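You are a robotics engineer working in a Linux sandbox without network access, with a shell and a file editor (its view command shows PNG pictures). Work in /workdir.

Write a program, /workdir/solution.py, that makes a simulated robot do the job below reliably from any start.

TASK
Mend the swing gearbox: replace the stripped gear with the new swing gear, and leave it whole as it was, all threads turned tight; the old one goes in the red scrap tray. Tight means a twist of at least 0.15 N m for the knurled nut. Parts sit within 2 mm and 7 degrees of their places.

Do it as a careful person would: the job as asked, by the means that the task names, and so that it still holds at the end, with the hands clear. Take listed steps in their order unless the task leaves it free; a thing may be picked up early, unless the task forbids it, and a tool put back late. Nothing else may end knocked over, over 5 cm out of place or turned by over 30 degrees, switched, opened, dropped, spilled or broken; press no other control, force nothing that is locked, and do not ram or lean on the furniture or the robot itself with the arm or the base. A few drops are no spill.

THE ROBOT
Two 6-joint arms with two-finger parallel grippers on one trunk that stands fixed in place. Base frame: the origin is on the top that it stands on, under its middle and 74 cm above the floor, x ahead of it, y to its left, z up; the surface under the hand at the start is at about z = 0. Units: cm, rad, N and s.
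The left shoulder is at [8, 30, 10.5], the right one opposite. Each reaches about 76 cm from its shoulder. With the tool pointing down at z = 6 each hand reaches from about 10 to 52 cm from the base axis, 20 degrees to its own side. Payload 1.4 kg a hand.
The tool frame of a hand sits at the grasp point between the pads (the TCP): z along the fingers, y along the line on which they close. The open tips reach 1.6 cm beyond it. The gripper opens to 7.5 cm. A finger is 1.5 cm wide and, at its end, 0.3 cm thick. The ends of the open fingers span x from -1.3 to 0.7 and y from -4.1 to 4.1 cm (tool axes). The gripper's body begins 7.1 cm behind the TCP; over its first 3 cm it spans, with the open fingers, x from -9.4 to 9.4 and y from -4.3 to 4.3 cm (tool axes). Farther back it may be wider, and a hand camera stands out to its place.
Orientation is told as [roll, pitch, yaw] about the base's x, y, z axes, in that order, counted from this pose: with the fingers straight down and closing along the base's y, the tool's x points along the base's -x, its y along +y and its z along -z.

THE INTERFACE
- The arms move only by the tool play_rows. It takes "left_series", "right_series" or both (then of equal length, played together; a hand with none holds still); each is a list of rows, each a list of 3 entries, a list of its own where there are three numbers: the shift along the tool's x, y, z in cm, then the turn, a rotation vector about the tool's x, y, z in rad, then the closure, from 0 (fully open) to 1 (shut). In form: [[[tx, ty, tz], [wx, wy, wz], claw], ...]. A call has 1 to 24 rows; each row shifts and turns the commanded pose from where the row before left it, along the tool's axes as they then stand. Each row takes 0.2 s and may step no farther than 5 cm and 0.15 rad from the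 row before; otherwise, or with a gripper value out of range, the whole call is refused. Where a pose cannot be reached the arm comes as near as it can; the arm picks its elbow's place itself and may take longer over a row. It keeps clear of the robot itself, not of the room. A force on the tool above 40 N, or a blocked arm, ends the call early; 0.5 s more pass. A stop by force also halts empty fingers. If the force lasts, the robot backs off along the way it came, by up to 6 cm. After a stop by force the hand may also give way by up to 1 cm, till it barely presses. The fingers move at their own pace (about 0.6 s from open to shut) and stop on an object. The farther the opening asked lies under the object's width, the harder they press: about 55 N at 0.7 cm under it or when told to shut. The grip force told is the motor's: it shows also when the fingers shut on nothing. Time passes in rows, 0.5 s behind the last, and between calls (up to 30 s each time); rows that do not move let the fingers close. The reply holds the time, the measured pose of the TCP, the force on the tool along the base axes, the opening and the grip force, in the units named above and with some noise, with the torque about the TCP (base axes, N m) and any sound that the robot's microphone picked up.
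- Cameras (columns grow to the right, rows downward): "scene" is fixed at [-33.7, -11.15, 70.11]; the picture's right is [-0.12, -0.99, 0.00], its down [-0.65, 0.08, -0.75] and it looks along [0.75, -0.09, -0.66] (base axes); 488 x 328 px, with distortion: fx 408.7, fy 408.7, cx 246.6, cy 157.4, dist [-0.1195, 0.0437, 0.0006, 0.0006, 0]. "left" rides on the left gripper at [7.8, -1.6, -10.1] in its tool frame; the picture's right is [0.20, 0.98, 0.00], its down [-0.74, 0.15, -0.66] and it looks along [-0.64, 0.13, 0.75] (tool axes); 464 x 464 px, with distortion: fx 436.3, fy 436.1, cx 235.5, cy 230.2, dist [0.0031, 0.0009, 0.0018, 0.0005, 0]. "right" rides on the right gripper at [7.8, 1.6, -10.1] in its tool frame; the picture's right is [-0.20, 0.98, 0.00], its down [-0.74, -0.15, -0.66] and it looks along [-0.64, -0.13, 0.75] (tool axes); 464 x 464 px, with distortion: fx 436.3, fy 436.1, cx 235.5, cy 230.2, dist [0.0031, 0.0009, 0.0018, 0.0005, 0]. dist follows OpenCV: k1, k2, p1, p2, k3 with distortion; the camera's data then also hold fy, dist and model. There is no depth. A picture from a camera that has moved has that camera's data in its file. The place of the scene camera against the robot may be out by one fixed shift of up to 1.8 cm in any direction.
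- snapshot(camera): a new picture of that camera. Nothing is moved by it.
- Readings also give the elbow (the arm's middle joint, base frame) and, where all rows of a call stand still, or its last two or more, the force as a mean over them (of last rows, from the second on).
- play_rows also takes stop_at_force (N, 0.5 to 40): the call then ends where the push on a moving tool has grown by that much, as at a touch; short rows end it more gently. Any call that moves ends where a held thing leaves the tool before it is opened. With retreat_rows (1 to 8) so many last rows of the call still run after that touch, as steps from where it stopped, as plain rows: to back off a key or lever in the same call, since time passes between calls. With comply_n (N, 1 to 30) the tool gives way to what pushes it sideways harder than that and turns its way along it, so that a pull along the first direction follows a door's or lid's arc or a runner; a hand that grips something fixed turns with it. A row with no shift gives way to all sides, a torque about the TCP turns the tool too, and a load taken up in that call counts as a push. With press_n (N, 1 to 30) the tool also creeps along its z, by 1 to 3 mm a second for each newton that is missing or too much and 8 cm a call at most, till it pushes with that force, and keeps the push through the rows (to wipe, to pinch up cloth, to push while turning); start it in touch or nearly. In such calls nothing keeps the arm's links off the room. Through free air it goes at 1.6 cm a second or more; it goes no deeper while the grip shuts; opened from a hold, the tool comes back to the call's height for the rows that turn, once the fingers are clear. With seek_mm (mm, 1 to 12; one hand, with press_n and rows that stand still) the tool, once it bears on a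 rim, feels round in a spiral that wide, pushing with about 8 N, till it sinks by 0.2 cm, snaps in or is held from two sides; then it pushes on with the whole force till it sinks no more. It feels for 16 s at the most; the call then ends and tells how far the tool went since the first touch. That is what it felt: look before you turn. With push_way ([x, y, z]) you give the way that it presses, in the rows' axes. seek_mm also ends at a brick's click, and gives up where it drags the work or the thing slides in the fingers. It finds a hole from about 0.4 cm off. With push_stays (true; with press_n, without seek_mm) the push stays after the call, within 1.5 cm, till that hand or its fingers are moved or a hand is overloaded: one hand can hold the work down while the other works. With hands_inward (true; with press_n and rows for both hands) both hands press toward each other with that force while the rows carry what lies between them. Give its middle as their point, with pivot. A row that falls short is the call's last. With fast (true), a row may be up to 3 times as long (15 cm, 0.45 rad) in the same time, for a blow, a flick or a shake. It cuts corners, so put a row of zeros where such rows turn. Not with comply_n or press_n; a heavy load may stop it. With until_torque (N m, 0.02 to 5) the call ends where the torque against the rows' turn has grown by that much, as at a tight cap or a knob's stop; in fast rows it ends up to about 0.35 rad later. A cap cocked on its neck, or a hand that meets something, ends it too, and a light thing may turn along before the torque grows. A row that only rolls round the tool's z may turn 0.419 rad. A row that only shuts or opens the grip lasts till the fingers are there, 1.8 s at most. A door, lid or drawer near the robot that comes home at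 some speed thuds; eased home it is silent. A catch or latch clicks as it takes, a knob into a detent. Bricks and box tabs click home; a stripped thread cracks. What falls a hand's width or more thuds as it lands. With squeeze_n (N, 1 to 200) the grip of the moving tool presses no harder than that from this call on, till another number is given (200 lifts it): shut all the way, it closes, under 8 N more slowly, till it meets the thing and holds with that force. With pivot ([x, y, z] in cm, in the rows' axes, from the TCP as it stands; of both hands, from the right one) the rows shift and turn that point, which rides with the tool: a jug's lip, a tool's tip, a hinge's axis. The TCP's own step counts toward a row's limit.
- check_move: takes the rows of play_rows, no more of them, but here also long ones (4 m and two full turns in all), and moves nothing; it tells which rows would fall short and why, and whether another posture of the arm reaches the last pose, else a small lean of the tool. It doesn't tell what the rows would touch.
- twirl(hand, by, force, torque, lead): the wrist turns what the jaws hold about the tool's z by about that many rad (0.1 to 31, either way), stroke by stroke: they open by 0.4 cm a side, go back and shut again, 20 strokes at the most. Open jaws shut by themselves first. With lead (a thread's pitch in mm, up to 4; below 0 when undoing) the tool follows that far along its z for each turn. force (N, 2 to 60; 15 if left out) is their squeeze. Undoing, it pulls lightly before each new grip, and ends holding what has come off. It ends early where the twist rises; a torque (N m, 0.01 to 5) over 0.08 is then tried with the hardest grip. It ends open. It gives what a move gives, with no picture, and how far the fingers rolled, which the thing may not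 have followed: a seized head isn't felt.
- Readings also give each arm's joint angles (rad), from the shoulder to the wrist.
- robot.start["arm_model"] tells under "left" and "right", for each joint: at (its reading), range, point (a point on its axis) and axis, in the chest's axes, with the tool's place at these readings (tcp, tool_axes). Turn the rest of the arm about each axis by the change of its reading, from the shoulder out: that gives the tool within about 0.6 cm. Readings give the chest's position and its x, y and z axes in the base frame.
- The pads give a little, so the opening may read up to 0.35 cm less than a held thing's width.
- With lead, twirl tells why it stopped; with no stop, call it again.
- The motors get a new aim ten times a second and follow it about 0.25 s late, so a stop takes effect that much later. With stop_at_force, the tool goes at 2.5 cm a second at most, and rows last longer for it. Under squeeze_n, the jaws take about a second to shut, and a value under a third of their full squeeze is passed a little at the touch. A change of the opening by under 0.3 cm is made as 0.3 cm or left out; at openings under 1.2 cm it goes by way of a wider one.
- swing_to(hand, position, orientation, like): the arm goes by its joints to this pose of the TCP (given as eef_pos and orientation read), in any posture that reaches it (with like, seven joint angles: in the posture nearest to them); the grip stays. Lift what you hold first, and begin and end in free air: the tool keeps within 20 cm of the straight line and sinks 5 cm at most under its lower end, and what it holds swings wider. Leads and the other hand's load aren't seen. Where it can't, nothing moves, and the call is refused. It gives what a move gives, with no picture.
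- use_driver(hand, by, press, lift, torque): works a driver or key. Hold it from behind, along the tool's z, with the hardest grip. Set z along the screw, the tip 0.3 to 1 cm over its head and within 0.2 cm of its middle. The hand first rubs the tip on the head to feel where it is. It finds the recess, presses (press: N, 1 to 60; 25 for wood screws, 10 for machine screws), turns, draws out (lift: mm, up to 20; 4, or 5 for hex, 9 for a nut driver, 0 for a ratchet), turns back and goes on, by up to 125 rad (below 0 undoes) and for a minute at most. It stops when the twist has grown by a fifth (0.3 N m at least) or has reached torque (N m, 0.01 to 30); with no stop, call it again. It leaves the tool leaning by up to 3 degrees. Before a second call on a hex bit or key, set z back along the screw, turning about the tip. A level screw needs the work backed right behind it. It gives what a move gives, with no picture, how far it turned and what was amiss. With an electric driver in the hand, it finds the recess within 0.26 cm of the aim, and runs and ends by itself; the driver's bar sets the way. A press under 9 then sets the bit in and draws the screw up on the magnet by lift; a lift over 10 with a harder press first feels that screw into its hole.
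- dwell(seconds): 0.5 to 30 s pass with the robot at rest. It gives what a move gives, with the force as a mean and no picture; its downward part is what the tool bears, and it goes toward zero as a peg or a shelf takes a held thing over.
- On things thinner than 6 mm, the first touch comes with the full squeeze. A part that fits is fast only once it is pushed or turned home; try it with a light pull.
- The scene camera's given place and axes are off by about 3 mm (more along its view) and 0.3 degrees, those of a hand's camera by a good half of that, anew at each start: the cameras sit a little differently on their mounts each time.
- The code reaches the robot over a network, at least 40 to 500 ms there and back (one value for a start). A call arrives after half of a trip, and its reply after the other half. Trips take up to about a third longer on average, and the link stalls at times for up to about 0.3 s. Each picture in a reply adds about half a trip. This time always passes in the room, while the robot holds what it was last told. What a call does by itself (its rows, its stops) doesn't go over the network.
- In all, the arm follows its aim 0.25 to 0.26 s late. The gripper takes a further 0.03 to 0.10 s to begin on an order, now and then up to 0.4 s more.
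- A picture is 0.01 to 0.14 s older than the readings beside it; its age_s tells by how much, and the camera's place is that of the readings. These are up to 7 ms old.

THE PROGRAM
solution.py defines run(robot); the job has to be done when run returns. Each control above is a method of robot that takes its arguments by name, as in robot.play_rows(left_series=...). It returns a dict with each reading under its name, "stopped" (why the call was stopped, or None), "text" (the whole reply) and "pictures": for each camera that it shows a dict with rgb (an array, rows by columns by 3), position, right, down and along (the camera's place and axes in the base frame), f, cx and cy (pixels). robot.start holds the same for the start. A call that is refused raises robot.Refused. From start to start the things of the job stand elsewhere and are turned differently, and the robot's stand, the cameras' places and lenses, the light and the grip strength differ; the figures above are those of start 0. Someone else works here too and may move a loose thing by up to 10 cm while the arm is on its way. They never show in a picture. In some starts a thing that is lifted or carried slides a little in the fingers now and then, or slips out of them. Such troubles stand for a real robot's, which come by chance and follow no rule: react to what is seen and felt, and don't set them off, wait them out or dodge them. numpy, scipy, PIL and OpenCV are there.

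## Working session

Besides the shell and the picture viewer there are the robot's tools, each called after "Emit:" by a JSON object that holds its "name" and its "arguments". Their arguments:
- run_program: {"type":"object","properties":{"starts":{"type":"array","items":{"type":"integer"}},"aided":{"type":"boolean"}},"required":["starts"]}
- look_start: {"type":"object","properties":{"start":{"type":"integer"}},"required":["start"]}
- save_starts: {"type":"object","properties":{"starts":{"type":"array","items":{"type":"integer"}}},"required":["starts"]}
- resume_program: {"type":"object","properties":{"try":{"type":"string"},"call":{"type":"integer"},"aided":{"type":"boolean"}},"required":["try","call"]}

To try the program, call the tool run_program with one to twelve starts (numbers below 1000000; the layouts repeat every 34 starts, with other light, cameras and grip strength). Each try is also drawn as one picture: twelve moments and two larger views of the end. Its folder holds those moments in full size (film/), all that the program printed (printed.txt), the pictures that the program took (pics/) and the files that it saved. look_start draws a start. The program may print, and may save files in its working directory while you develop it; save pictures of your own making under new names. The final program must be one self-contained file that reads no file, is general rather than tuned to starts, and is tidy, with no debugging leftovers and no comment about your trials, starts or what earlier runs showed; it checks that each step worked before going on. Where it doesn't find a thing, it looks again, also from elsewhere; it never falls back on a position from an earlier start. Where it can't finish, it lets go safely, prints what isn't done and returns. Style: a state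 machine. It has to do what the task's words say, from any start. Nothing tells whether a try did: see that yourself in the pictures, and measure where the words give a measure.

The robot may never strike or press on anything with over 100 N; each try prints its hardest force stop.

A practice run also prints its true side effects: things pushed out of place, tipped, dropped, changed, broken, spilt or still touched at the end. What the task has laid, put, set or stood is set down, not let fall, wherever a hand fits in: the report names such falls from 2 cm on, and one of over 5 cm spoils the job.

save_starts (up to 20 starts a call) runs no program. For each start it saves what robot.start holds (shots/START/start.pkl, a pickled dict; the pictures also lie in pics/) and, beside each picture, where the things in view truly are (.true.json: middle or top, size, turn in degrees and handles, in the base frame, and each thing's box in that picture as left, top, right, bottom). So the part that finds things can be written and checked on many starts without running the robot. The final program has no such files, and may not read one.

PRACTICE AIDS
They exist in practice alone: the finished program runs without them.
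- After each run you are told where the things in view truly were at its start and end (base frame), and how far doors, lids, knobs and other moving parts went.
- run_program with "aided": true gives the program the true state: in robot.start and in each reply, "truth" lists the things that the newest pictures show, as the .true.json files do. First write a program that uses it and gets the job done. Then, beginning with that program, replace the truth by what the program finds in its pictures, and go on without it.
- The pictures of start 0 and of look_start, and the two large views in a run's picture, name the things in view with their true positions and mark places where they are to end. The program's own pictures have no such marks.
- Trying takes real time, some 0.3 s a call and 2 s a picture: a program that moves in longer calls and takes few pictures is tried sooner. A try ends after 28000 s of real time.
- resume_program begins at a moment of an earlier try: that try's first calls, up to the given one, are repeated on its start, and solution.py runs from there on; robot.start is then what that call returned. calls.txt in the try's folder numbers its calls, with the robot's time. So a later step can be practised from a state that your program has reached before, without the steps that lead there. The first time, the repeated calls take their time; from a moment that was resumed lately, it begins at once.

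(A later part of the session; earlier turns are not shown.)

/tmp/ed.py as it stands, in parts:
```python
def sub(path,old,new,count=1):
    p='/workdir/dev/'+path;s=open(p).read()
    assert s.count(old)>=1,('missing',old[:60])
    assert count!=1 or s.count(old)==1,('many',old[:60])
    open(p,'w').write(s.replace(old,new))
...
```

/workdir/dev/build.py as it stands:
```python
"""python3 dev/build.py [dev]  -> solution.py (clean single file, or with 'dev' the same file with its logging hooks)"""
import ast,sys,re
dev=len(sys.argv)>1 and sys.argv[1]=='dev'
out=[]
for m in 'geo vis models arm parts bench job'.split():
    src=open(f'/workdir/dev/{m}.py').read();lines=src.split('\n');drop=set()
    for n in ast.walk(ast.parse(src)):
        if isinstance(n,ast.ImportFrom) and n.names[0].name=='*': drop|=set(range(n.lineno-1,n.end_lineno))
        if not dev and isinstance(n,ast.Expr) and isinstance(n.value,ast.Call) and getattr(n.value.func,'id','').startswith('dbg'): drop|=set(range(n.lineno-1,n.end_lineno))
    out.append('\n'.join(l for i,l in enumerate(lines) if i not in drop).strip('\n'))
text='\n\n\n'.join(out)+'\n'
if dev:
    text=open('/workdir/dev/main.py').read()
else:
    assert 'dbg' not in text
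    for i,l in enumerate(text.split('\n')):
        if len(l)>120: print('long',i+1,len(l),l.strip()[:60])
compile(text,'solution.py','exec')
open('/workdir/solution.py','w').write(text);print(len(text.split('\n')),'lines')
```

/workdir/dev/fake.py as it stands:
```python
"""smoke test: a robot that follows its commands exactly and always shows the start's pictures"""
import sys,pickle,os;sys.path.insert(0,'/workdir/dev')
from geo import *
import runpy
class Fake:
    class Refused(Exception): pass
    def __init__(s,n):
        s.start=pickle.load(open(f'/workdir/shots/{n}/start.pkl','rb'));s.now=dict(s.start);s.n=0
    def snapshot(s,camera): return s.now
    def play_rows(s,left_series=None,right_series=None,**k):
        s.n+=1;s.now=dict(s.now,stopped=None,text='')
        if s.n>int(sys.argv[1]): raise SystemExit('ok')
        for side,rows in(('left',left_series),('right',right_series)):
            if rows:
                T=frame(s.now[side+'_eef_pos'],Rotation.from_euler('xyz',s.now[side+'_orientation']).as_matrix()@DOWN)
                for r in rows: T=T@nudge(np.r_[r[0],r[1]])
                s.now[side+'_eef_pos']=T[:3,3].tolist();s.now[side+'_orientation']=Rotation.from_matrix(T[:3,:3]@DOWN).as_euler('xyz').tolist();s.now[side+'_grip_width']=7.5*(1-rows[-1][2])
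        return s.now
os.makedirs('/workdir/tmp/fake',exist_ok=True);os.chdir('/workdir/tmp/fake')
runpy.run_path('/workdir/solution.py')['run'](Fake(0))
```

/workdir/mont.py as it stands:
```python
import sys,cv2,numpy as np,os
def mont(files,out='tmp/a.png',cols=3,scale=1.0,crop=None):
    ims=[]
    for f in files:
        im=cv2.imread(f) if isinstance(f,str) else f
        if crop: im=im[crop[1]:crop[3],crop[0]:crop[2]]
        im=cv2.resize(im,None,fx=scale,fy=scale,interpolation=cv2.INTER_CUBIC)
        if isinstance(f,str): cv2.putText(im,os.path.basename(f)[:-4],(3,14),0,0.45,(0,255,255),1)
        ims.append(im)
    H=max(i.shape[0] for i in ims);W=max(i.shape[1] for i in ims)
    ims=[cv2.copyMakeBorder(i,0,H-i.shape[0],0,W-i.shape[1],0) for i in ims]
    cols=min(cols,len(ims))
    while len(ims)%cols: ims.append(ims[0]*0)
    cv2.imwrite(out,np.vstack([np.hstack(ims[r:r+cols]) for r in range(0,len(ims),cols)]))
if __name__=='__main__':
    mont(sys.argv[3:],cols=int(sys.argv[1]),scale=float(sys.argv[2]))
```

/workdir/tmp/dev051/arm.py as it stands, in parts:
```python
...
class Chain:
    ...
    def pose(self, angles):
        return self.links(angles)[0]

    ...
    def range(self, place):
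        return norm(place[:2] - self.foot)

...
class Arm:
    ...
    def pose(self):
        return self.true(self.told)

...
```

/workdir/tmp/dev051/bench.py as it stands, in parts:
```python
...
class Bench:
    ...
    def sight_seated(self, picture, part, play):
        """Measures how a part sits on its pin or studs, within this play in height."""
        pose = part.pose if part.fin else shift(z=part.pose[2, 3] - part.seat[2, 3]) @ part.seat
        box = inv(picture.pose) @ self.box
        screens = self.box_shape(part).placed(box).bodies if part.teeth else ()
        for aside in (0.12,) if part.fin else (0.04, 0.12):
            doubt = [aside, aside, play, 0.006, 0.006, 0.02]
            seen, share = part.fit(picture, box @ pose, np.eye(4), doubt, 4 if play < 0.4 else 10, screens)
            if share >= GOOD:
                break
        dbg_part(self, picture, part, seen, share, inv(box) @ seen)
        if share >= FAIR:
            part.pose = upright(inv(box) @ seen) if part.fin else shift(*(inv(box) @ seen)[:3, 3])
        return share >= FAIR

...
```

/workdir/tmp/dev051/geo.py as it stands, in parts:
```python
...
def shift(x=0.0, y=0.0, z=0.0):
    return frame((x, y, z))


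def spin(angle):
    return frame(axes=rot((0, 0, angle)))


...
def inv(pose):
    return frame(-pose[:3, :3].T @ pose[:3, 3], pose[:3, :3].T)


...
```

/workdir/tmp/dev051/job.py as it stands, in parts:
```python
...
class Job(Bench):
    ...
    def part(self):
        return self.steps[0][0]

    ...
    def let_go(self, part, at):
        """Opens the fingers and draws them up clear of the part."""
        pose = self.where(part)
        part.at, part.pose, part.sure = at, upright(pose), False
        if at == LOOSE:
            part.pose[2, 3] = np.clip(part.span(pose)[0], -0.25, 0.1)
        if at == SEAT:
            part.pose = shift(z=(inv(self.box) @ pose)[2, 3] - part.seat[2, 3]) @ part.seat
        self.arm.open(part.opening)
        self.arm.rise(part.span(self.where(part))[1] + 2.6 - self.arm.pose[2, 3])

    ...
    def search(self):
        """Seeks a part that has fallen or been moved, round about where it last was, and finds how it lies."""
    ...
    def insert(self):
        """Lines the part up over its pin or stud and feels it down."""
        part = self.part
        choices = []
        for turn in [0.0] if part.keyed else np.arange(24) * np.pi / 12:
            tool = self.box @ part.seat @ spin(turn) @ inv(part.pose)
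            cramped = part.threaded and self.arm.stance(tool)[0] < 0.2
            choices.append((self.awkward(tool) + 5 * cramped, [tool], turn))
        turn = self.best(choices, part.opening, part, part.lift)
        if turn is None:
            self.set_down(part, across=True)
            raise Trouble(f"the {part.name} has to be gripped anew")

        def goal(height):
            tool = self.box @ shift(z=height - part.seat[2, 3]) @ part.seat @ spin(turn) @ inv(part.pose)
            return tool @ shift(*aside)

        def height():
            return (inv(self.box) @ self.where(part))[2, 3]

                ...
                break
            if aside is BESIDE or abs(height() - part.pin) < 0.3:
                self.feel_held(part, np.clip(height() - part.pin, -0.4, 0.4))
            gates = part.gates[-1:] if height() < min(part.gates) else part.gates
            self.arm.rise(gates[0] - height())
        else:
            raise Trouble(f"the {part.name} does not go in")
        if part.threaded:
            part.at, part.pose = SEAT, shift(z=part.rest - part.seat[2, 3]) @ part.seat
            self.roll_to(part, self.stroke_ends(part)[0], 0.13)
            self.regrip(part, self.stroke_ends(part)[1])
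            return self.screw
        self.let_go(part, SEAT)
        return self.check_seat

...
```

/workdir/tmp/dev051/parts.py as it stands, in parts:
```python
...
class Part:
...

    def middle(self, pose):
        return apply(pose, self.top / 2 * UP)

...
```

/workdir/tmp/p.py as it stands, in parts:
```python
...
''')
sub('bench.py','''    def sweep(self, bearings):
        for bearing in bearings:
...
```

```bash
cd /workdir && python3 - <<'E'
import sys;sys.path.insert(0,'dev')
from ed import *
sub('parts.py','''    def middle(self, pose):''','''    def over_seat(self, height):
        """Its pose on its pin or studs, with its bottom at this height."""
        return shift(*self.seat[:2, 3], height)

    def middle(self, pose):''')
sub('job.py','part.pose = shift(z=(inv(self.box) @ pose)[2, 3] - part.seat[2, 3]) @ part.seat','part.pose = part.over_seat((inv(self.box) @ pose)[2, 3])')
sub('job.py','tool = self.box @ part.seat @ spin(turn) @ inv(part.pose)','tool = self.box @ part.over_seat(part.rest) @ spin(turn) @ inv(part.pose)')
sub('job.py','''            tool = self.box @ shift(z=height - part.seat[2, 3]) @ part.seat @ spin(turn) @ inv(part.pose)
            return tool @ shift(*aside)
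''','''            return self.box @ part.over_seat(height) @ spin(turn) @ inv(part.pose) @ shift(*aside)
''')
sub('job.py','SEAT, shift(z=part.rest - part.seat[2, 3]) @ part.seat','SEAT, part.over_seat(part.rest)')
sub('bench.py','shift(z=part.pose[2, 3] - part.seat[2, 3]) @ part.seat','part.over_seat(part.pose[2, 3])')
E
grep -n "shift(" dev/parts.py | grep -i "0, 6.3\|0, 3)\|5.4)"; cat dev/vis.py
```

```text
118:    return Part(name, nut_shape(), ((1.13, 0.53, 1.4), (0.63, 0, 0.53)), (0, 46, 90, 180), shift(x, 0, 6.3),
124:    return Part(name, gear_shape(), ((2.2, 0, 0.6), (0.7, 0.6, 2.2)), (0, 135, 180), shift(1.6, 0, 3),
131:                shift(-1.4, 0, 3), top=5.2, radius=1.8, hang=5.2, widths=(1.2, 1.2), play=1.5, squeeze=40,
136:    return Part("cover", cover_shape(), ((3.2, 0, 2.1),), (0,), shift(0, 0, 5.4),
from geo import *

# ---------------------------------------------------------------- shapes and pictures

NEAR, FAR = 1, -1
UNSEEN, WOOD, RED, BLUE, OTHER = range(5)


def outline(x, y, z, half_x, half_y, radius, count):
    """Points and tangents, anticlockwise round a level rectangle with round corners."""
    angles = np.concatenate([np.linspace(k, k + 1, 13) for k in range(4)]) * np.pi / 2
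    signs = np.repeat([[1, 1], [-1, 1], [-1, -1], [1, -1]], 13, axis=0)
    path = signs * [half_x - radius, half_y - radius] + radius * np.c_[np.cos(angles), np.sin(angles)]
    path = np.vstack([path, path[:1]]) + [x, y]
    run = np.r_[0, np.cumsum(np.linalg.norm(np.diff(path, axis=0), axis=1))]

    def at(where):
        return np.c_[[np.interp(where % run[-1], run, path[:, k]) for k in (0, 1)]].T

    where = (np.arange(count) + 0.5) / count * run[-1]
    way = at(where + 0.05) - at(where - 0.05)
    way /= np.linalg.norm(way, axis=1)[:, None]
    return np.c_[at(where), np.full(count, z)], np.c_[way, np.zeros(count)]


def hull(points):
    """The planes that bound a convex body."""
    return np.unique(ConvexHull(points).equations.round(5), axis=0)


def hidden(points, eye, bodies, slack):
    """Which points lie behind or inside one of the convex bodies, these shrunk by slack."""
    result = np.zeros(len(points), bool)
    for planes in bodies:
        near = points @ planes[:, :3].T + planes[:, 3] + slack
        far = planes[:, :3] @ eye + planes[:, 3] + slack
        cross = near / np.where(abs(near - far) < 1e-9, 1e-9, near - far)
        enter = np.where(near > 0, np.where(far > 0, 2, cross), 0).max(axis=1)
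        leave = np.where((near <= 0) & (far > 0), cross, 1).min(axis=1)
        result |= enter < leave
    return result


def clearance(points, bodies):
    """How near the points come to the convex bodies; below 0 where one is inside."""
    return min(float((points @ planes[:, :3].T + planes[:, 3]).max(axis=1).min()) for planes in bodies)


def floor(places, bodies):
    """The places set onto the highest of the convex bodies that is under each, or onto the table."""
    heights = np.zeros(len(places))
    for planes in bodies:
        level, tops = places[:, :2] @ planes[:, :2].T + planes[:, 3], planes[:, 2] > 0.01
        top = (-level[:, tops] / planes[tops, 2]).min(axis=1)
        heights = np.maximum(heights, top * ((level + np.outer(top, planes[:, 2])).max(axis=1) < 0.01))
    return np.c_[places[:, :2], heights]


def grid(middle, half, step):
    """Level places within a radius of a point."""
    x, y = np.meshgrid(*[np.arange(-half, half + step / 2, step)] * 2)
    return (np.c_[x.ravel(), y.ravel(), np.zeros(x.size)] + middle)[np.hypot(x, y).ravel() <= half]


def scatter(doubt, count):
    """Pose changes within a doubt; the first is none."""
    steps = np.random.default_rng(0).normal(size=(count, 6)) * 0.6 * np.asarray(doubt)
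    return steps * (np.arange(count) > 0)[:, None]


class Shape:
    """A thing as its edges and the convex bodies that can hide them.

    An edge's shade is 1 where the thing is lighter than what lies beside it, -1 where it is
    darker and 0 where that depends on the light. A rim's side is NEAR or FAR where only that half
    of it counts which is turned toward, or away from, the eye.
    """

    def __init__(self, *shapes):
        self.edges = [edge for shape in shapes for edge in shape.edges]
        self.flanks = [flank for shape in shapes for flank in shape.flanks]
        self.bodies = [body for shape in shapes for body in shape.bodies]

    def rim(self, x, y, z, half_x, half_y, radius, count, shade=0, side=0, where=None, pose=np.eye(4)):
        points, ways = outline(x, y, z, half_x, half_y, radius, count)
        keep = where(points) if where else slice(None)
        self.edges.append((apply(pose, points[keep]), ways[keep] @ pose[:3, :3].T, shade, side * pose[:3, 2]))
        return self

    def ring(self, x, y, z, radius, count, shade=0, side=0, where=None, pose=np.eye(4)):
        return self.rim(x, y, z, radius, radius, radius, count, shade, side, where, pose)

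    def line(self, start, end, count, shade=0):
        way = np.subtract(end, start)
        points = start + np.outer((np.arange(count) + 0.5) / count, way)
        self.edges.append((points, np.tile(way / norm(way), (count, 1)), shade, np.zeros(3)))
        return self

    def teeth(self, z, count, radius):
        """The top outline of a ring of teeth of module 1 mm: each tooth's flanks and tip."""
        points, ways = [], []
        for middle in (np.arange(count) + 0.37) * 2 * np.pi / count:
            for place, way in (((radius, -0.078, z), (0.94, 0.34, 0)), ((radius + 0.1, 0, z), (0, 1, 0)),
                               ((radius, 0.078, z), (-0.94, 0.34, 0))):
                points.append(apply(spin(middle), place))
                ways.append(apply(spin(middle), way))
        self.edges.append((np.array(points), np.array(ways), 0, np.zeros(3)))
        return self

    def flank(self, x, y, low, high, radius, count, shade=0, pose=np.eye(4)):
        """The two lines where the sight grazes a cylinder."""
        self.flanks.append((pose @ shift(x, y), low, high, radius, count, shade))
        return self

    def block(self, x, y, low, high, half_x, half_y, radius, pose=np.eye(4)):
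        angles = np.concatenate([np.linspace(k, k + 1, 5) for k in range(4)]) * np.pi / 2
        signs = np.repeat([[1, 1], [-1, 1], [-1, -1], [1, -1]], 5, axis=0)
        plan = signs * [half_x - radius, half_y - radius] + radius * np.c_[np.cos(angles), np.sin(angles)]
        corners = [(x + u, y + v, z) for u, v in plan for z in (low, high)]
        self.bodies.append(hull(apply(pose, corners)))
        return self

    def drum(self, x, y, low, high, radius, pose=np.eye(4)):
        return self.block(x, y, low, high, radius, radius, radius, pose)

    def placed(self, pose, edges=True):
        moved = Shape()
        moved.bodies = [planes @ inv(pose) for planes in self.bodies]
        if edges:
            moved.edges = [(apply(pose, points), ways @ pose[:3, :3].T, shade, pose[:3, :3] @ side)
                           for points, ways, shade, side in self.edges]
            moved.flanks = [(pose @ flank[0],) + flank[1:] for flank in self.flanks]
        return moved

    def seen_from(self, eye):
        """Points, tangents and shades of all edges, and which of them count from this eye."""
        edges = [(points, ways, shade, (np.cross(ways, side) * (eye - points)).sum(axis=1) >= 0)
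                 for points, ways, shade, side in self.edges]
        for pose, low, high, radius, count, shade in self.flanks:
            x, y, _ = apply(inv(pose), eye)
            spread = np.arccos(min(1.0, radius / max(np.hypot(x, y), 1e-6)))
            heights = low + (high - low) * (np.arange(count) + 0.5) / count
            for side in (1, -1):
                angle = np.arctan2(y, x) + side * spread
                points = [(radius * np.cos(angle), radius * np.sin(angle), z) for z in heights]
                edges.append((apply(pose, points), np.tile(side * pose[:3, 2], (count, 1)), shade,
                              np.ones(count, bool)))
        return (np.vstack([e[0] for e in edges]), np.vstack([e[1] for e in edges]),
                np.concatenate([np.full(len(e[0]), e[2]) for e in edges]), np.concatenate([e[3] for e in edges]))


class Picture:
    """One picture with its lens. Points and poses are given in the camera's frame."""

    def __init__(self, data):
        self.rgb = cv2.GaussianBlur(np.asarray(data["rgb"], np.float32)[..., :3], (0, 0), 0.6)
        self.focal = np.array([data["f"], data.get("fy", data["f"])])
        self.centre = np.array([data["cx"], data["cy"]])
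        self.lens = np.array(data.get("dist", np.zeros(5)), float)
        axes = np.array([data["right"], data["down"], data["along"]], float).T
        self.told = frame(data["position"], Rotation.from_matrix(axes).as_matrix())
        self.size = np.array(self.rgb.shape[1::-1])
        self.pose = self.told   # where the camera is in the room, as far as known
        self.screens = []       # bodies that stand in the view, such as the fingers

    def pixels(self, points):
        depth = np.maximum(points[..., 2], 0.1)
        x, y = np.clip(points[..., 0] / depth, -1.2, 1.2), np.clip(points[..., 1] / depth, -1.2, 1.2)
        k1, k2, p1, p2, k3 = self.lens
        rr = x * x + y * y
        grow = 1 + rr * (k1 + rr * (k2 + rr * k3))
        u = x * grow + 2 * p1 * x * y + p2 * (rr + 2 * x * x)
        v = y * grow + p1 * (rr + 2 * y * y) + 2 * p2 * x * y
        return np.stack([u, v], axis=-1) * self.focal + self.centre

    def within(self, pixels, border=0):
        return ((pixels >= border) & (pixels <= self.size - 1 - border)).all(axis=-1)

    def sample(self, pixels, image=None):
        """The image's values at an n by m array of pixel places."""
        grid = pixels.astype(np.float32)
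        return cv2.remap(self.rgb if image is None else image, grid[..., 0], grid[..., 1],
                         cv2.INTER_LINEAR, borderMode=cv2.BORDER_REPLICATE)

    def normals(self, points, ways):
        """Pixels of edge points, the edges' normals toward the thing, and how squarely they show."""
        pixels = self.pixels(points)
        along = self.pixels(points + 0.01 * ways) - pixels
        length = np.linalg.norm(along, axis=1) + 1e-9
        inward = np.c_[along[:, 1], -along[:, 0]] / length[:, None]
        return pixels, inward, length * points[:, 2] / (0.01 * self.focal[0])

    def in_view(self, shape, pose, screens=()):
        """The shape's edge points that show at this pose: points, tangents, shades, and a mask."""
        eye = inv(pose)[:3, 3]
        points, ways, shades, keep = shape.seen_from(eye)
        seen = apply(pose, points)
        pixels, _, square = self.normals(seen, ways @ pose[:3, :3].T)
        keep &= self.within(pixels, 4) & (square > 0.25) & (seen[:, 2] > 2)
        keep &= ~hidden(points, eye, shape.bodies, 0.03)
        keep &= ~hidden(seen, np.zeros(3), self.screens + list(screens), -0.08)
        return points[keep], ways[keep], shades[keep], keep

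    def contrast(self, pixels, inward, shades, reach):
        """The edge strength across each edge point, at half pixels from -reach to reach; raised in the dark."""
        steps = np.arange(-reach - 1, reach + 1.1, 0.5)
        across = pixels[:, None] + steps[None, :, None] * inward[:, None]
        along = np.c_[-inward[:, 1], inward[:, 0]][:, None]
        profile = sum(self.sample(across + k * along) for k in (-1.2, 0, 1.2)) / 3
        change = profile[:, 4:] - profile[:, :-4]
        gain = np.maximum(1.0, 150 / (profile.mean(axis=(1, 2)) + 20))
        strength = np.sqrt((change ** 2).mean(axis=2)) * gain[:, None]
        return strength * (change.sum(axis=2) * shades[:, None] >= 0), steps[2:-2]

    def offsets(self, pixels, inward, shades, reach):
        """How far the nearest clear edge lies inward of each point, and how clear it is (0 to 1)."""
        strength, steps = self.contrast(pixels, inward, shades, reach)
        before, here, after = strength[:, :-2], strength[:, 1:-1], strength[:, 2:]
        merit = ((here >= before) & (here > after)) * here / (here + 14)
        best = (merit * np.exp(-0.7 * (steps[1:-1] / reach) ** 2)).argmax(axis=1)
        pick = np.arange(len(best)), best
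        bend = np.minimum(before[pick] - 2 * here[pick] + after[pick], -1e-6)
        fine = np.clip(0.5 * (before[pick] - after[pick]) / bend, -0.5, 0.5)
        return steps[1:-1][best] + 0.5 * fine, np.clip((merit[pick] - 0.15) / 0.45, 0, 1)

    def fit(self, shape, pose, expected, doubt, reaches=(9, 6, 4, 3, 2, 2), screens=()):
        """Moves the pose till the shape's edges lie on the picture's.

        doubt says how far it may stray from the expected pose: cm along, then rad about, that
        pose's own axes. Returns the pose and the share of its edges that were found (0 to 1).
        """
        pull = 1 / np.asarray(doubt, float)
        share = 0.0
        for reach in reaches:
            points, ways, shades, _ = self.in_view(shape, pose, screens)
            if len(points) < 12:
                return pose, 0.0
            pixels, inward, _ = self.normals(apply(pose, points), ways @ pose[:3, :3].T)
            offset, clear = self.offsets(pixels, inward, shades, reach)
            slopes = np.stack([((self.pixels(apply(pose @ nudge(1e-4 * axis), points)) - pixels)
                                * inward).sum(axis=1) / 1e-4 for axis in np.eye(6)], axis=1)
            stray, step = gap(expected, pose), np.zeros(6)
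            for scale in np.geomspace(reach, max(0.5, reach / 6), 6):
                weight = 0.3 * clear / (1 + ((offset - slopes @ step) / scale) ** 2) ** 2
                step = np.linalg.solve(slopes.T @ (slopes * weight[:, None]) + np.diag(pull ** 2),
                                       slopes.T @ (weight * offset) - pull ** 2 * stray)
            pose = pose @ nudge(step)
            share = float(np.mean(clear * np.exp(-0.5 * (offset - slopes @ step) ** 2)))
        return pose, share

    def fit_near(self, shape, expected, doubt, tries, reaches, screens=()):
        """The best of several fits, begun at and around the expected pose."""
        starts = [expected @ nudge(step) for step in scatter(doubt, tries)]
        return max((self.fit(shape, start, expected, doubt, reaches, screens) for start in starts),
                   key=lambda result: result[1])

    def facing(self, bodies):
        """Bodies of the room in the camera's frame."""
        return [planes @ self.pose for planes in bodies]

    def shows(self, points, screens=()):
        """Which points of the room lie in the picture and behind no screen."""
        seen = apply(inv(self.pose), points)
        shown = self.within(self.pixels(seen), 2) & (seen[:, 2] > 2)
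        shown[shown] = ~hidden(seen[shown], np.zeros(3), self.screens + list(screens), -0.3)
        return shown

    def hues(self, points):
        """The shares of red, green and blue at points of the room."""
        rgb = self.sample(self.pixels(apply(inv(self.pose), points))[:, None])[:, 0] + 1
        return (rgb / rgb.sum(axis=1, keepdims=True)).T

    def colours(self, points, screens=()):
        """What is seen at points of the room: UNSEEN, WOOD, RED, BLUE or OTHER."""
        red, green, blue = self.hues(points)
        tests = [~self.shows(points, screens), red - green > 0.23, blue - red > 0.16,
                 (red - blue > 0.06) & (green - blue > 0.025) & (red - green < 0.17)]
        return np.select(tests, [UNSEEN, RED, BLUE, WOOD], OTHER)

    def edge_field(self, blur):
        """The way of the picture's edges at one scale, as cosine and sine of twice their normal's angle."""
        soft = cv2.GaussianBlur(np.sqrt(self.rgb), (0, 0), blur) * blur
        down, right = np.gradient(soft, axis=(0, 1))
        field = np.dstack([(right ** 2 - down ** 2).sum(axis=2), (2 * right * down).sum(axis=2)])
        field /= (right ** 2 + down ** 2).sum(axis=2)[..., None] + 0.15
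        u, v = np.meshgrid(*[np.arange(4, size, 8) for size in self.size])
        rays = np.c_[(np.c_[u.ravel(), v.ravel()] - self.centre) / self.focal, np.ones(u.size)]
        free = ~hidden(40 * rays, np.zeros(3), self.screens, -0.3).reshape(u.shape)
        return field * cv2.resize(free.astype(np.float32), tuple(self.size))[..., None]

    def merits(self, shape, places, turns, step):
        """How well the edges agree with a shape at each of these turns (rows) and places (columns) of the room."""
        middle, camera = places.mean(axis=0), inv(self.pose)
        field = self.edge_field(max(1.0, 0.5 * step * self.focal[0] / norm(middle - self.pose[:3, 3])))
        merits = []
        for turn in turns:
            eye = apply(inv(shift(*middle) @ turn), self.pose[:3, 3])
            points, ways, _, keep = shape.seen_from(eye)
            keep = np.flatnonzero(keep & ~hidden(points, eye, shape.bodies, 0.03))
            keep = keep[::len(keep) // 70 + 1]
            seen = apply(camera, places)[:, None] + apply(turn, points[keep]) @ camera[:3, :3].T
            pixels = self.pixels(seen.astype(np.float32))
            ahead = self.pixels((seen + 0.1 * ways[keep] @ (camera @ turn)[:3, :3].T).astype(np.float32))
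            x, y = np.moveaxis(ahead - pixels, 2, 0)
            edge = self.sample(pixels, field)
            agree = (edge[..., 0] * (y * y - x * x) - edge[..., 1] * 2 * x * y) / (x * x + y * y + 1e-9)
            merits.append((agree * self.within(pixels)).mean(axis=1))
        return np.array(merits)

    def scan(self, shape, places, turns, step, count=6):
        """The likeliest poses in the room for a shape that is at one of the places, in one of the turns."""
        return peaks(self.merits(shape, places, turns, step), places, turns, step, count)


def peaks(merits, places, turns, step, count):
    """The poses of the highest merits that are unlike each other."""
    found = []
    for _ in range(count):
        turn, place = np.unravel_index(merits.argmax(), merits.shape)
        found.append(shift(*places[place]) @ turns[turn])
        alike = [norm(gap(turns[turn], other)[3:]) < 0.4 for other in turns]
        merits[np.ix_(alike, np.linalg.norm(places - places[place], axis=1) < 3 * step)] = -np.inf
    return found


def fit_all(pictures, shape, pose, bodies):
    """Fits one pose in the room to several pictures. Returns it, its share, and the number of edge points seen."""
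    scale = np.r_[np.ones(3), np.full(3, 1.5 / max(abs(edge[0]).max() for edge in shape.edges))]
    for doubt, reaches in ((0.3, (7, 5, 3)), (0.2, (5, 3)), (0.15, (4, 3)), (0.08, (3, 2, 2))):
        steps, shares, counts = [], [], []
        for picture in pictures:
            expected, screens = inv(picture.pose) @ pose, picture.facing(bodies)
            seen, share = picture.fit(shape, expected, expected, doubt * scale, reaches, screens)
            steps.append(gap(expected, seen))
            shares.append(share)
            counts.append(len(picture.in_view(shape, seen, screens)[0]) + 1e-6)
        pose = pose @ nudge(np.average(steps, axis=0, weights=np.multiply(shares, counts) + 1e-6))
    return pose, np.average(shares, weights=counts), sum(counts)


class Plan:
    """The table as seen from above, in cells of 1 cm."""

    X, Y = np.meshgrid(np.arange(-10.0, 85), np.arange(-75.0, 76), indexing="ij")
    CELLS = np.c_[X.ravel(), Y.ravel(), np.zeros(X.size)]

    def __init__(self):
        self.colours = np.full(self.X.shape, UNSEEN)
        self.warmth = np.ones(self.X.shape)   # red over blue
        self.bare = np.zeros(self.X.shape)    # how far the bare wood reaches round each cell

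    def draw(self, picture, height=0.0, screens=()):
        """Enters what a picture shows. What is much paler than most of the wood is paper in a warm light."""
        seen = picture.colours(self.CELLS + height * UP, screens).reshape(self.X.shape)
        red, _, blue = picture.hues(self.CELLS + height * UP).reshape(3, *self.X.shape)
        self.colours = np.where(seen == UNSEEN, self.colours, seen)
        self.warmth = np.where(seen == UNSEEN, self.warmth, red / blue)
        wood = self.colours == WOOD
        if wood.any():
            self.colours[wood & (self.warmth < 0.8 * np.median(self.warmth[wood]))] = OTHER
        self.bare = self.distances([UNSEEN, RED, BLUE, OTHER], 3)
        return self

    def tray(self, colour):
        """The middle of the patch most like a tray of that colour, and how like one it is (up to 1)."""
        radius = np.hypot(*np.mgrid[-13:14, -13:14])
        inside, beside = np.clip(8 - radius, 0, 4), 1.0 * ((radius > 11) & (radius < 13))
        match, wood = 1.0 * (self.colours == colour), 1.0 * (self.colours == WOOD)
        merit = (cv2.filter2D(match - wood, -1, inside / inside.sum())
                 * np.clip(3 * cv2.filter2D(wood - 3 * match, -1, beside / beside.sum()), 0, 1))
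        return self.CELLS[merit.argmax()], float(merit.max())

    def distances(self, colours, least):
        """Each cell's distance from the nearest patch of these colours that is at least so wide."""
        patches = cv2.morphologyEx(np.isin(self.colours, colours).astype(np.uint8), cv2.MORPH_OPEN,
                                   np.ones((least, least), np.uint8))
        return cv2.distanceTransform(1 - patches, cv2.DIST_L2, 5)

    def at(self, values, places):
        return values[tuple(np.clip(np.round(places[..., k] - self.CELLS[0, k]).astype(int), 0, values.shape[k] - 1)
                            for k in (0, 1))]
```

```bash
cd /workdir && python3 dev/build.py && timeout 500 python3 dev/fake.py 12 | tail -3; grep -c "dbg\|truth" solution.py; cp solution.py tmp/solution_052.py; rm -rf tmp/dev052; mkdir tmp/dev052; cp dev/{geo,vis,models,arm,parts,bench,job}.py tmp/dev052/
```

```text
1844 lines
0
ok
```

Emit:
{"name": "run_program", "arguments": {"starts": [207,208,209,210,211,212,213,214,215,216,217,218], "aided": false}}

```text
start 207: the program ran to its end; ended at 1123 s after 950 calls; force stops 0; side effects: none; picture: runs/052_start207/film.png
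truly, at the start (base frame, cm): swing gear case middle [39.3, 15.9, 3.8], turned -106.0 degrees; new swing gear middle [56.2, 39.3, 1.5], turned -118.0 degrees; worm wheel middle [37.0, 18.0, 5.6], turned -106.0 degrees; gearbox cover middle [36.6, 16.7, 6.5], turned -106.0 degrees; knurled nut middle [38.2, 22.0, 7.0], turned -106.0 degrees; knurled nut middle [35.1, 11.3, 7.0], turned -106.0 degrees; scrap top [19.7, 3.2, 0.4], turned -132.0 degrees; blue spares tray middle [56.2, 39.3, 0.6], turned -118.0 degrees; red scrap tray middle [19.7, 3.2, 1.2], turned -132.0 degrees; gearbox leaflet middle [56.5, -1.9, 13.3], turned -137.0 degrees
truly, at the end (base frame, cm): swing gear case middle [39.3, 15.9, 3.8], turned -106.0 degrees; worm wheel middle [37.0, 18.0, 5.6], turned -106.0 degrees; gearbox cover middle [36.6, 16.6, 6.4], turned -106.0 degrees; knurled nut middle [38.2, 22.0, 7.0], turned -116.0 degrees; knurled nut middle [35.1, 11.3, 7.0], turned -88.0 degrees; stripped gear middle [20.7, 3.6, 1.5], turned -148.0 degrees; scrap top [19.7, 3.2, 0.4], turned -132.0 degrees; red scrap tray middle [19.7, 3.2, 1.2], turned -132.0 degrees; blue spares tray middle [56.2, 39.3, 0.6], turned -118.0 degrees
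The gearbox is mended.

start 208: the program ran to its end; ended at 1539 s after 933 calls; force stops 0; side effects: none; picture: runs/052_start208/film.png
truly, at the start (base frame, cm): swing gear case middle [21.6, 14.5, 3.8], turned -119.0 degrees; new swing gear middle [34.6, 40.8, 1.5], turned -89.0 degrees; worm wheel middle [19.8, 17.1, 5.6], turned -119.0 degrees; gearbox cover middle [19.2, 15.8, 6.5], turned -119.0 degrees; knurled nut middle [21.9, 20.7, 7.0], turned -119.0 degrees; knurled nut middle [16.4, 11.0, 7.0], turned -119.0 degrees; scrap top [34.0, -9.3, 0.4], turned -78.0 degrees; blue spares tray middle [34.6, 40.8, 0.6], turned -89.0 degrees; gearbox leaflet middle [59.2, 19.3, 13.3], turned -98.0 degrees; red scrap tray middle [34.0, -9.3, 1.2], turned -78.0 degrees
truly, at the end (base frame, cm): swing gear case middle [21.6, 14.5, 3.8], turned -119.0 degrees; worm wheel middle [19.8, 17.1, 5.6], turned -119.0 degrees; gearbox cover middle [19.2, 15.8, 6.4], turned -119.0 degrees; knurled nut middle [21.9, 20.8, 7.0], turned -92.0 degrees; knurled nut middle [16.4, 11.0, 7.0], turned -91.0 degrees; stripped gear middle [35.7, -10.5, 1.5], turned -145.0 degrees; blue spares tray middle [34.6, 40.8, 0.6], turned -89.0 degrees; red scrap tray middle [34.0, -9.3, 1.2], turned -78.0 degrees
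grasp: the new gear is not where it was
The gearbox is mended.

start 209: the program ran to its end; ended at 1283 s after 994 calls; force stops 0; side effects: none; picture: runs/052_start209/film.png
truly, at the start (base frame, cm): swing gear case middle [22.3, 0.1, 3.8], turned -36.0 degrees; new swing gear middle [30.2, 22.0, 1.5], turned -107.0 degrees; worm wheel middle [19.5, -1.4, 5.6], turned -36.0 degrees; gearbox cover middle [20.7, -2.2, 6.5], turned -36.0 degrees; knurled nut middle [16.1, 1.1, 7.0], turned -36.0 degrees; knurled nut middle [25.2, -5.5, 7.0], turned -36.0 degrees; scrap top [28.1, -26.5, 0.4], turned -107.0 degrees; blue spares tray middle [30.2, 22.0, 0.6], turned -107.0 degrees; red scrap tray middle [28.1, -26.5, 1.2], turned -107.0 degrees; gearbox leaflet middle [57.1, -6.0, 13.3], turned -97.0 degrees
truly, at the end (base frame, cm): swing gear case middle [22.3, 0.1, 3.8], turned -36.0 degrees; worm wheel middle [19.6, -1.4, 5.6], turned -36.0 degrees; gearbox cover middle [20.7, -2.3, 6.4], turned -36.0 degrees; knurled nut middle [16.1, 1.0, 7.0], turned -48.0 degrees; knurled nut middle [25.2, -5.5, 7.0], turned -51.0 degrees; stripped gear middle [28.6, -27.6, 1.5], turned -85.0 degrees; scrap top [28.1, -26.5, 0.4], turned -107.0 degrees; blue spares tray middle [30.2, 22.0, 0.6], turned -107.0 degrees; red scrap tray middle [28.1, -26.5, 1.2], turned -107.0 degrees
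The gearbox is mended.

start 210: the program ran to its end; ended at 1200 s after 1060 calls; force stops 0; side effects: none; picture: runs/052_start210/film.png
truly, at the start (base frame, cm): swing gear case middle [38.3, 24.8, 3.8], turned 167.0 degrees; new swing gear middle [56.3, 38.5, 1.5], turned -137.0 degrees; worm wheel middle [40.3, 27.2, 5.6], turned 167.0 degrees; gearbox cover middle [39.0, 27.6, 6.5], turned 167.0 degrees; knurled nut middle [44.4, 26.3, 7.0], turned 167.0 degrees; knurled nut middle [33.5, 28.8, 7.0], turned 167.0 degrees; scrap top [22.8, 2.9, 0.4], turned -107.0 degrees; blue spares tray middle [56.3, 38.5, 0.6], turned -137.0 degrees; red scrap tray middle [22.8, 2.9, 1.2], turned -107.0 degrees; gearbox leaflet middle [60.1, -0.3, 13.3], turned -133.0 degrees
truly, at the end (base frame, cm): swing gear case middle [38.3, 24.8, 3.8], turned 167.0 degrees; worm wheel middle [40.3, 27.2, 5.6], turned 167.0 degrees; gearbox cover middle [38.9, 27.6, 6.4], turned 166.0 degrees; knurled nut middle [44.4, 26.3, 7.0], turned -177.0 degrees; knurled nut middle [33.5, 28.9, 7.0], turned -169.0 degrees; stripped gear middle [23.5, 2.0, 1.5], turned 121.0 degrees; scrap top [22.8, 2.9, 0.4], turned -107.0 degrees; red scrap tray middle [22.8, 2.9, 1.2], turned -107.0 degrees; blue spares tray middle [56.3, 38.5, 0.6], turned -137.0 degrees
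The gearbox is mended.

start 211: the program ran to its end; ended at 1418 s after 1053 calls; force stops 0; side effects: none; picture: runs/052_start211/film.png
truly, at the start (base frame, cm): swing gear case middle [33.5, -1.5, 3.8], turned -29.0 degrees; new swing gear middle [14.4, 13.0, 1.5], turned -60.0 degrees; worm wheel middle [30.9, -3.3, 5.6], turned -29.0 degrees; gearbox cover middle [32.2, -3.9, 6.5], turned -29.0 degrees; knurled nut middle [27.3, -1.2, 7.0], turned -29.0 degrees; knurled nut middle [37.1, -6.6, 7.0], turned -29.0 degrees; scrap top [49.3, -18.7, 0.4], turned -45.0 degrees; red scrap tray middle [49.3, -18.7, 1.2], turned -45.0 degrees; gearbox leaflet middle [50.0, 16.7, 13.3], turned -52.0 degrees; blue spares tray middle [14.4, 13.0, 0.6], turned -60.0 degrees
truly, at the end (base frame, cm): swing gear case middle [33.5, -1.5, 3.8], turned -29.0 degrees; worm wheel middle [31.0, -3.3, 5.6], turned -29.0 degrees; gearbox cover middle [32.2, -4.0, 6.4], turned -29.0 degrees; knurled nut middle [27.3, -1.2, 7.0], turned -43.0 degrees; knurled nut middle [37.1, -6.6, 7.0], turned -12.0 degrees; stripped gear middle [50.6, -19.6, 1.5], turned -77.0 degrees; scrap top [49.3, -18.7, 0.4], turned -45.0 degrees; blue spares tray middle [14.4, 13.0, 0.6], turned -60.0 degrees; gearbox leaflet middle [50.0, 16.7, 13.3], turned -52.0 degrees; red scrap tray middle [49.3, -18.7, 1.2], turned -45.0 degrees
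The gearbox is mended.

start 212: the program ran to its end; ended at 1234 s after 897 calls; force stops 0; side effects: none; picture: runs/052_start212/film.png
truly, at the start (base frame, cm): swing gear case middle [27.6, -15.9, 3.8], turned -9.0 degrees; new swing gear middle [19.3, 5.8, 1.5], turned -51.0 degrees; worm wheel middle [25.8, -18.5, 5.6], turned -9.0 degrees; gearbox cover middle [27.2, -18.7, 6.5], turned -9.0 degrees; knurled nut middle [21.7, -17.8, 7.0], turned -9.0 degrees; knurled nut middle [32.7, -19.5, 7.0], turned -9.0 degrees; scrap top [55.4, -28.1, 0.4], turned -42.0 degrees; red scrap tray middle [55.4, -28.1, 1.2], turned -42.0 degrees; blue spares tray middle [19.3, 5.8, 0.6], turned -51.0 degrees; gearbox leaflet middle [55.1, 7.8, 13.3], turned -60.0 degrees
truly, at the end (base frame, cm): swing gear case middle [27.6, -15.9, 3.8], turned -9.0 degrees; worm wheel middle [25.8, -18.4, 5.6], turned -9.0 degrees; gearbox cover middle [27.2, -18.6, 6.4], turned -9.0 degrees; knurled nut middle [21.6, -17.8, 7.0], turned 12.0 degrees; knurled nut middle [32.7, -19.5, 7.0], turned 30.0 degrees; stripped gear middle [57.4, -29.4, 1.5], turned -90.0 degrees; scrap top [55.4, -28.1, 0.4], turned -42.0 degrees; blue spares tray middle [19.3, 5.8, 0.6], turned -51.0 degrees; red scrap tray middle [55.4, -28.1, 1.2], turned -42.0 degrees; gearbox leaflet middle [55.1, 7.8, 13.3], turned -60.0 degrees
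The gearbox is mended.

start 213: the program ran to its end; ended at 1185 s after 971 calls; force stops 0; side effects: none; picture: runs/052_start213/film.png
truly, at the start (base frame, cm): swing gear case middle [21.6, -6.1, 3.8], turned -68.0 degrees; new swing gear middle [12.5, 14.1, 1.5], turned -55.0 degrees; worm wheel middle [18.5, -5.9, 5.6], turned -68.0 degrees; gearbox cover middle [19.0, -7.2, 6.5], turned -68.0 degrees; knurled nut middle [17.0, -2.0, 7.0], turned -68.0 degrees; knurled nut middle [21.1, -12.4, 7.0], turned -68.0 degrees; scrap top [48.4, -19.0, 0.4], turned -67.0 degrees; red scrap tray middle [48.4, -19.0, 1.2], turned -67.0 degrees; gearbox leaflet middle [49.2, 18.1, 13.3], turned -53.0 degrees; blue spares tray middle [12.5, 14.1, 0.6], turned -55.0 degrees
truly, at the end (base frame, cm): swing gear case middle [21.6, -6.2, 3.8], turned -68.0 degrees; worm wheel middle [18.5, -5.9, 5.6], turned -68.0 degrees; gearbox cover middle [18.9, -7.3, 6.4], turned -68.0 degrees; knurled nut middle [16.9, -2.0, 7.0], turned -50.0 degrees; knurled nut middle [21.1, -12.4, 7.0], turned -39.0 degrees; blue spares tray middle [12.5, 14.1, 0.6], turned -55.0 degrees; gearbox leaflet middle [49.2, 18.1, 13.3], turned -53.0 degrees; red scrap tray middle [48.4, -19.0, 1.2], turned -67.0 degrees
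grasp: the worm wheel is not where it was
The gearbox is mended.

start 214: the program ran to its end; ended at 1207 s after 962 calls; force stops 0; side effects: none; picture: runs/052_start214/film.png
truly, at the start (base frame, cm): swing gear case middle [38.4, 24.9, 3.8], turned -158.0 degrees; new swing gear middle [59.8, 36.4, 1.5], turned -144.0 degrees; worm wheel middle [38.7, 28.0, 5.6], turned -158.0 degrees; gearbox cover middle [37.4, 27.5, 6.5], turned -158.0 degrees; knurled nut middle [42.6, 29.6, 7.0], turned -158.0 degrees; knurled nut middle [32.2, 25.5, 7.0], turned -158.0 degrees; scrap top [19.8, 1.8, 0.4], turned -144.0 degrees; blue spares tray middle [59.8, 36.4, 0.6], turned -144.0 degrees; gearbox leaflet middle [59.5, 2.7, 13.3], turned -132.0 degrees; red scrap tray middle [19.8, 1.8, 1.2], turned -144.0 degrees
truly, at the end (base frame, cm): swing gear case middle [38.4, 24.9, 3.8], turned -158.0 degrees; worm wheel middle [38.7, 28.1, 5.6], turned -158.0 degrees; gearbox cover middle [37.3, 27.6, 6.4], turned -158.0 degrees; knurled nut middle [42.6, 29.6, 7.0], turned -177.0 degrees; knurled nut middle [32.2, 25.4, 7.0], turned -103.0 degrees; stripped gear middle [21.8, 2.0, 1.5], turned 133.0 degrees; scrap top [19.8, 1.8, 0.4], turned -144.0 degrees; red scrap tray middle [19.8, 1.8, 1.2], turned -144.0 degrees
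The gearbox is mended.

start 215: the program ran to its end; ended at 1196 s after 1009 calls; force stops 0; side effects: none; picture: runs/052_start215/film.png
truly, at the start (base frame, cm): swing gear case middle [21.6, 6.6, 3.8], turned -86.0 degrees; new swing gear middle [34.0, 26.8, 1.5], turned -75.0 degrees; worm wheel middle [18.7, 7.8, 5.6], turned -86.0 degrees; gearbox cover middle [18.8, 6.4, 6.5], turned -86.0 degrees; knurled nut middle [18.4, 12.0, 7.0], turned -86.0 degrees; knurled nut middle [19.1, 0.8, 7.0], turned -86.0 degrees; scrap top [31.7, -21.5, 0.4], turned -125.0 degrees; blue spares tray middle [34.0, 26.8, 0.6], turned -75.0 degrees; red scrap tray middle [31.7, -21.5, 1.2], turned -125.0 degrees; gearbox leaflet middle [60.7, -0.7, 13.3], turned -93.0 degrees
truly, at the end (base frame, cm): swing gear case middle [21.6, 6.6, 3.8], turned -86.0 degrees; worm wheel middle [18.7, 7.8, 5.6], turned -86.0 degrees; gearbox cover middle [18.9, 6.4, 6.4], turned -87.0 degrees; knurled nut middle [18.4, 12.0, 7.0], turned -82.0 degrees; knurled nut middle [19.1, 0.8, 7.0], turned -60.0 degrees; stripped gear middle [33.7, -22.3, 1.5], turned -64.0 degrees; scrap top [31.7, -21.5, 0.4], turned -125.0 degrees; red scrap tray middle [31.7, -21.5, 1.2], turned -125.0 degrees; blue spares tray middle [34.0, 26.8, 0.6], turned -75.0 degrees
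The gearbox is mended.

start 216: the program ran to its end; ended at 1218 s after 1028 calls; force stops 0; side effects: none; picture: runs/052_start216/film.png
truly, at the start (base frame, cm): swing gear case middle [30.2, -10.9, 3.8], turned -22.0 degrees; new swing gear middle [19.6, 9.6, 1.5], turned -42.0 degrees; worm wheel middle [27.9, -13.0, 5.6], turned -22.0 degrees; gearbox cover middle [29.2, -13.5, 6.5], turned -22.0 degrees; knurled nut middle [24.0, -11.4, 7.0], turned -22.0 degrees; knurled nut middle [34.4, -15.6, 7.0], turned -22.0 degrees; scrap top [54.0, -28.1, 0.4], turned -32.0 degrees; red scrap tray middle [54.0, -28.1, 1.2], turned -32.0 degrees; blue spares tray middle [19.6, 9.6, 0.6], turned -42.0 degrees; gearbox leaflet middle [56.8, 7.0, 13.3], turned -54.0 degrees
truly, at the end (base frame, cm): swing gear case middle [30.2, -10.9, 3.8], turned -22.0 degrees; worm wheel middle [27.9, -13.0, 5.6], turned -22.0 degrees; gearbox cover middle [29.1, -13.5, 6.4], turned -22.0 degrees; knurled nut middle [24.0, -11.4, 7.0], turned -19.0 degrees; knurled nut middle [34.4, -15.6, 7.0], turned -29.0 degrees; stripped gear middle [56.0, -28.5, 1.5], turned -88.0 degrees; scrap top [54.0, -28.1, 0.4], turned -32.0 degrees; blue spares tray middle [19.6, 9.6, 0.6], turned -42.0 degrees; red scrap tray middle [54.0, -28.1, 1.2], turned -32.0 degrees
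The gearbox is mended.

start 217: the program ran to its end; ended at 1356 s after 1013 calls; force stops 0; side effects: none; picture: runs/052_start217/film.png
truly, at the start (base frame, cm): swing gear case middle [33.1, -15.4, 3.8], turned -16.0 degrees; new swing gear middle [23.0, 5.7, 1.5], turned -33.0 degrees; gearbox cover middle [32.3, -18.1, 6.5], turned -16.0 degrees; knurled nut middle [26.9, -16.6, 7.0], turned -16.0 degrees; scrap top [51.8, -26.1, 0.4], turned -48.0 degrees; red scrap tray middle [51.8, -26.1, 1.2], turned -48.0 degrees; blue spares tray middle [23.0, 5.7, 0.6], turned -33.0 degrees; gearbox leaflet middle [55.9, 10.3, 13.3], turned -49.0 degrees
truly, at the end (base frame, cm): swing gear case middle [33.1, -15.4, 3.8], turned -16.0 degrees; gearbox cover middle [32.4, -18.2, 6.4], turned -16.0 degrees; knurled nut middle [37.7, -19.6, 7.0], turned -65.0 degrees; stripped gear middle [54.3, -26.6, 1.5], turned -86.0 degrees; scrap top [51.8, -26.1, 0.4], turned -48.0 degrees; blue spares tray middle [23.0, 5.7, 0.6], turned -33.0 degrees; red scrap tray middle [51.8, -26.1, 1.2], turned -48.0 degrees; gearbox leaflet middle [55.9, 10.3, 13.3], turned -49.0 degrees
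The gearbox is mended.

start 218: the program ran to its end; ended at 1255 s after 910 calls; force stops 0; side effects: none; picture: runs/052_start218/film.png
truly, at the start (base frame, cm): swing gear case middle [32.2, 19.7, 3.8], turned -137.0 degrees; new swing gear middle [56.6, 38.0, 1.5], turned -164.0 degrees; worm wheel middle [31.3, 22.7, 5.6], turned -137.0 degrees; gearbox cover middle [30.2, 21.7, 6.5], turned -137.0 degrees; knurled nut middle [34.3, 25.5, 7.0], turned -137.0 degrees; knurled nut middle [26.2, 17.9, 7.0], turned -137.0 degrees; scrap top [21.9, 2.7, 0.4], turned -150.0 degrees; blue spares tray middle [56.6, 38.0, 0.6], turned -164.0 degrees; gearbox leaflet middle [57.7, 2.3, 13.3], turned -131.0 degrees; red scrap tray middle [21.9, 2.7, 1.2], turned -150.0 degrees
truly, at the end (base frame, cm): swing gear case middle [32.1, 19.6, 3.8], turned -137.0 degrees; worm wheel middle [31.2, 22.6, 5.6], turned -137.0 degrees; gearbox cover middle [30.1, 21.6, 6.4], turned -137.0 degrees; knurled nut middle [34.3, 25.5, 7.0], turned -144.0 degrees; knurled nut middle [26.1, 17.8, 7.0], turned -92.0 degrees; stripped gear middle [23.1, 3.0, 1.5], turned -149.0 degrees; scrap top [21.9, 2.7, 0.4], turned -150.0 degrees; red scrap tray middle [21.9, 2.7, 1.2], turned -150.0 degrees; blue spares tray middle [56.6, 38.0, 0.6], turned -164.0 degrees
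The gearbox is mended.
```

```bash
cd /workdir; python3 - <<'E'
import sys,glob,re,cv2,numpy as np,json
sys.path.insert(0,'.')
from mont import mont
def pics(s): return sorted([f for f in glob.glob(f'runs/052_start{s}/pics/*.png') if 'scene' not in f],key=lambda f:int(re.search(r'(\d+)_\w+.png',f)[1]))
def red(f):
    im=cv2.imread(f).astype(float)+1;t=im.sum(2);return (((im[...,2]-im[...,1])/t)>0.23).mean()
a=pics(213);r=[red(f) for f in a];k=int(np.argmax(r))
late=max(range(len(a)*2//3,len(a)),key=lambda i:r[i])
fs=[a[k],a[late],a[-1],pics(217)[-1],pics(217)[-2],sorted(glob.glob('runs/052_start213/film/*'))[-1]]
print(fs);mont(fs,cols=3)
E
ls runs/052_start213/film
```

```text
['runs/052_start213/pics/423_right.png', 'runs/052_start213/pics/680_right.png', 'runs/052_start213/pics/1027_right.png', 'runs/052_start217/pics/1072_right.png', 'runs/052_start217/pics/1065_right.png', 'runs/052_start213/film/11_1185s.png']
00_0s.png
01_37s.png
02_93s.png
03_135s.png
04_190s.png
05_277s.png
06_435s.png
07_598s.png
08_737s.png
09_861s.png
10_1060s.png
11_1185s.png
```

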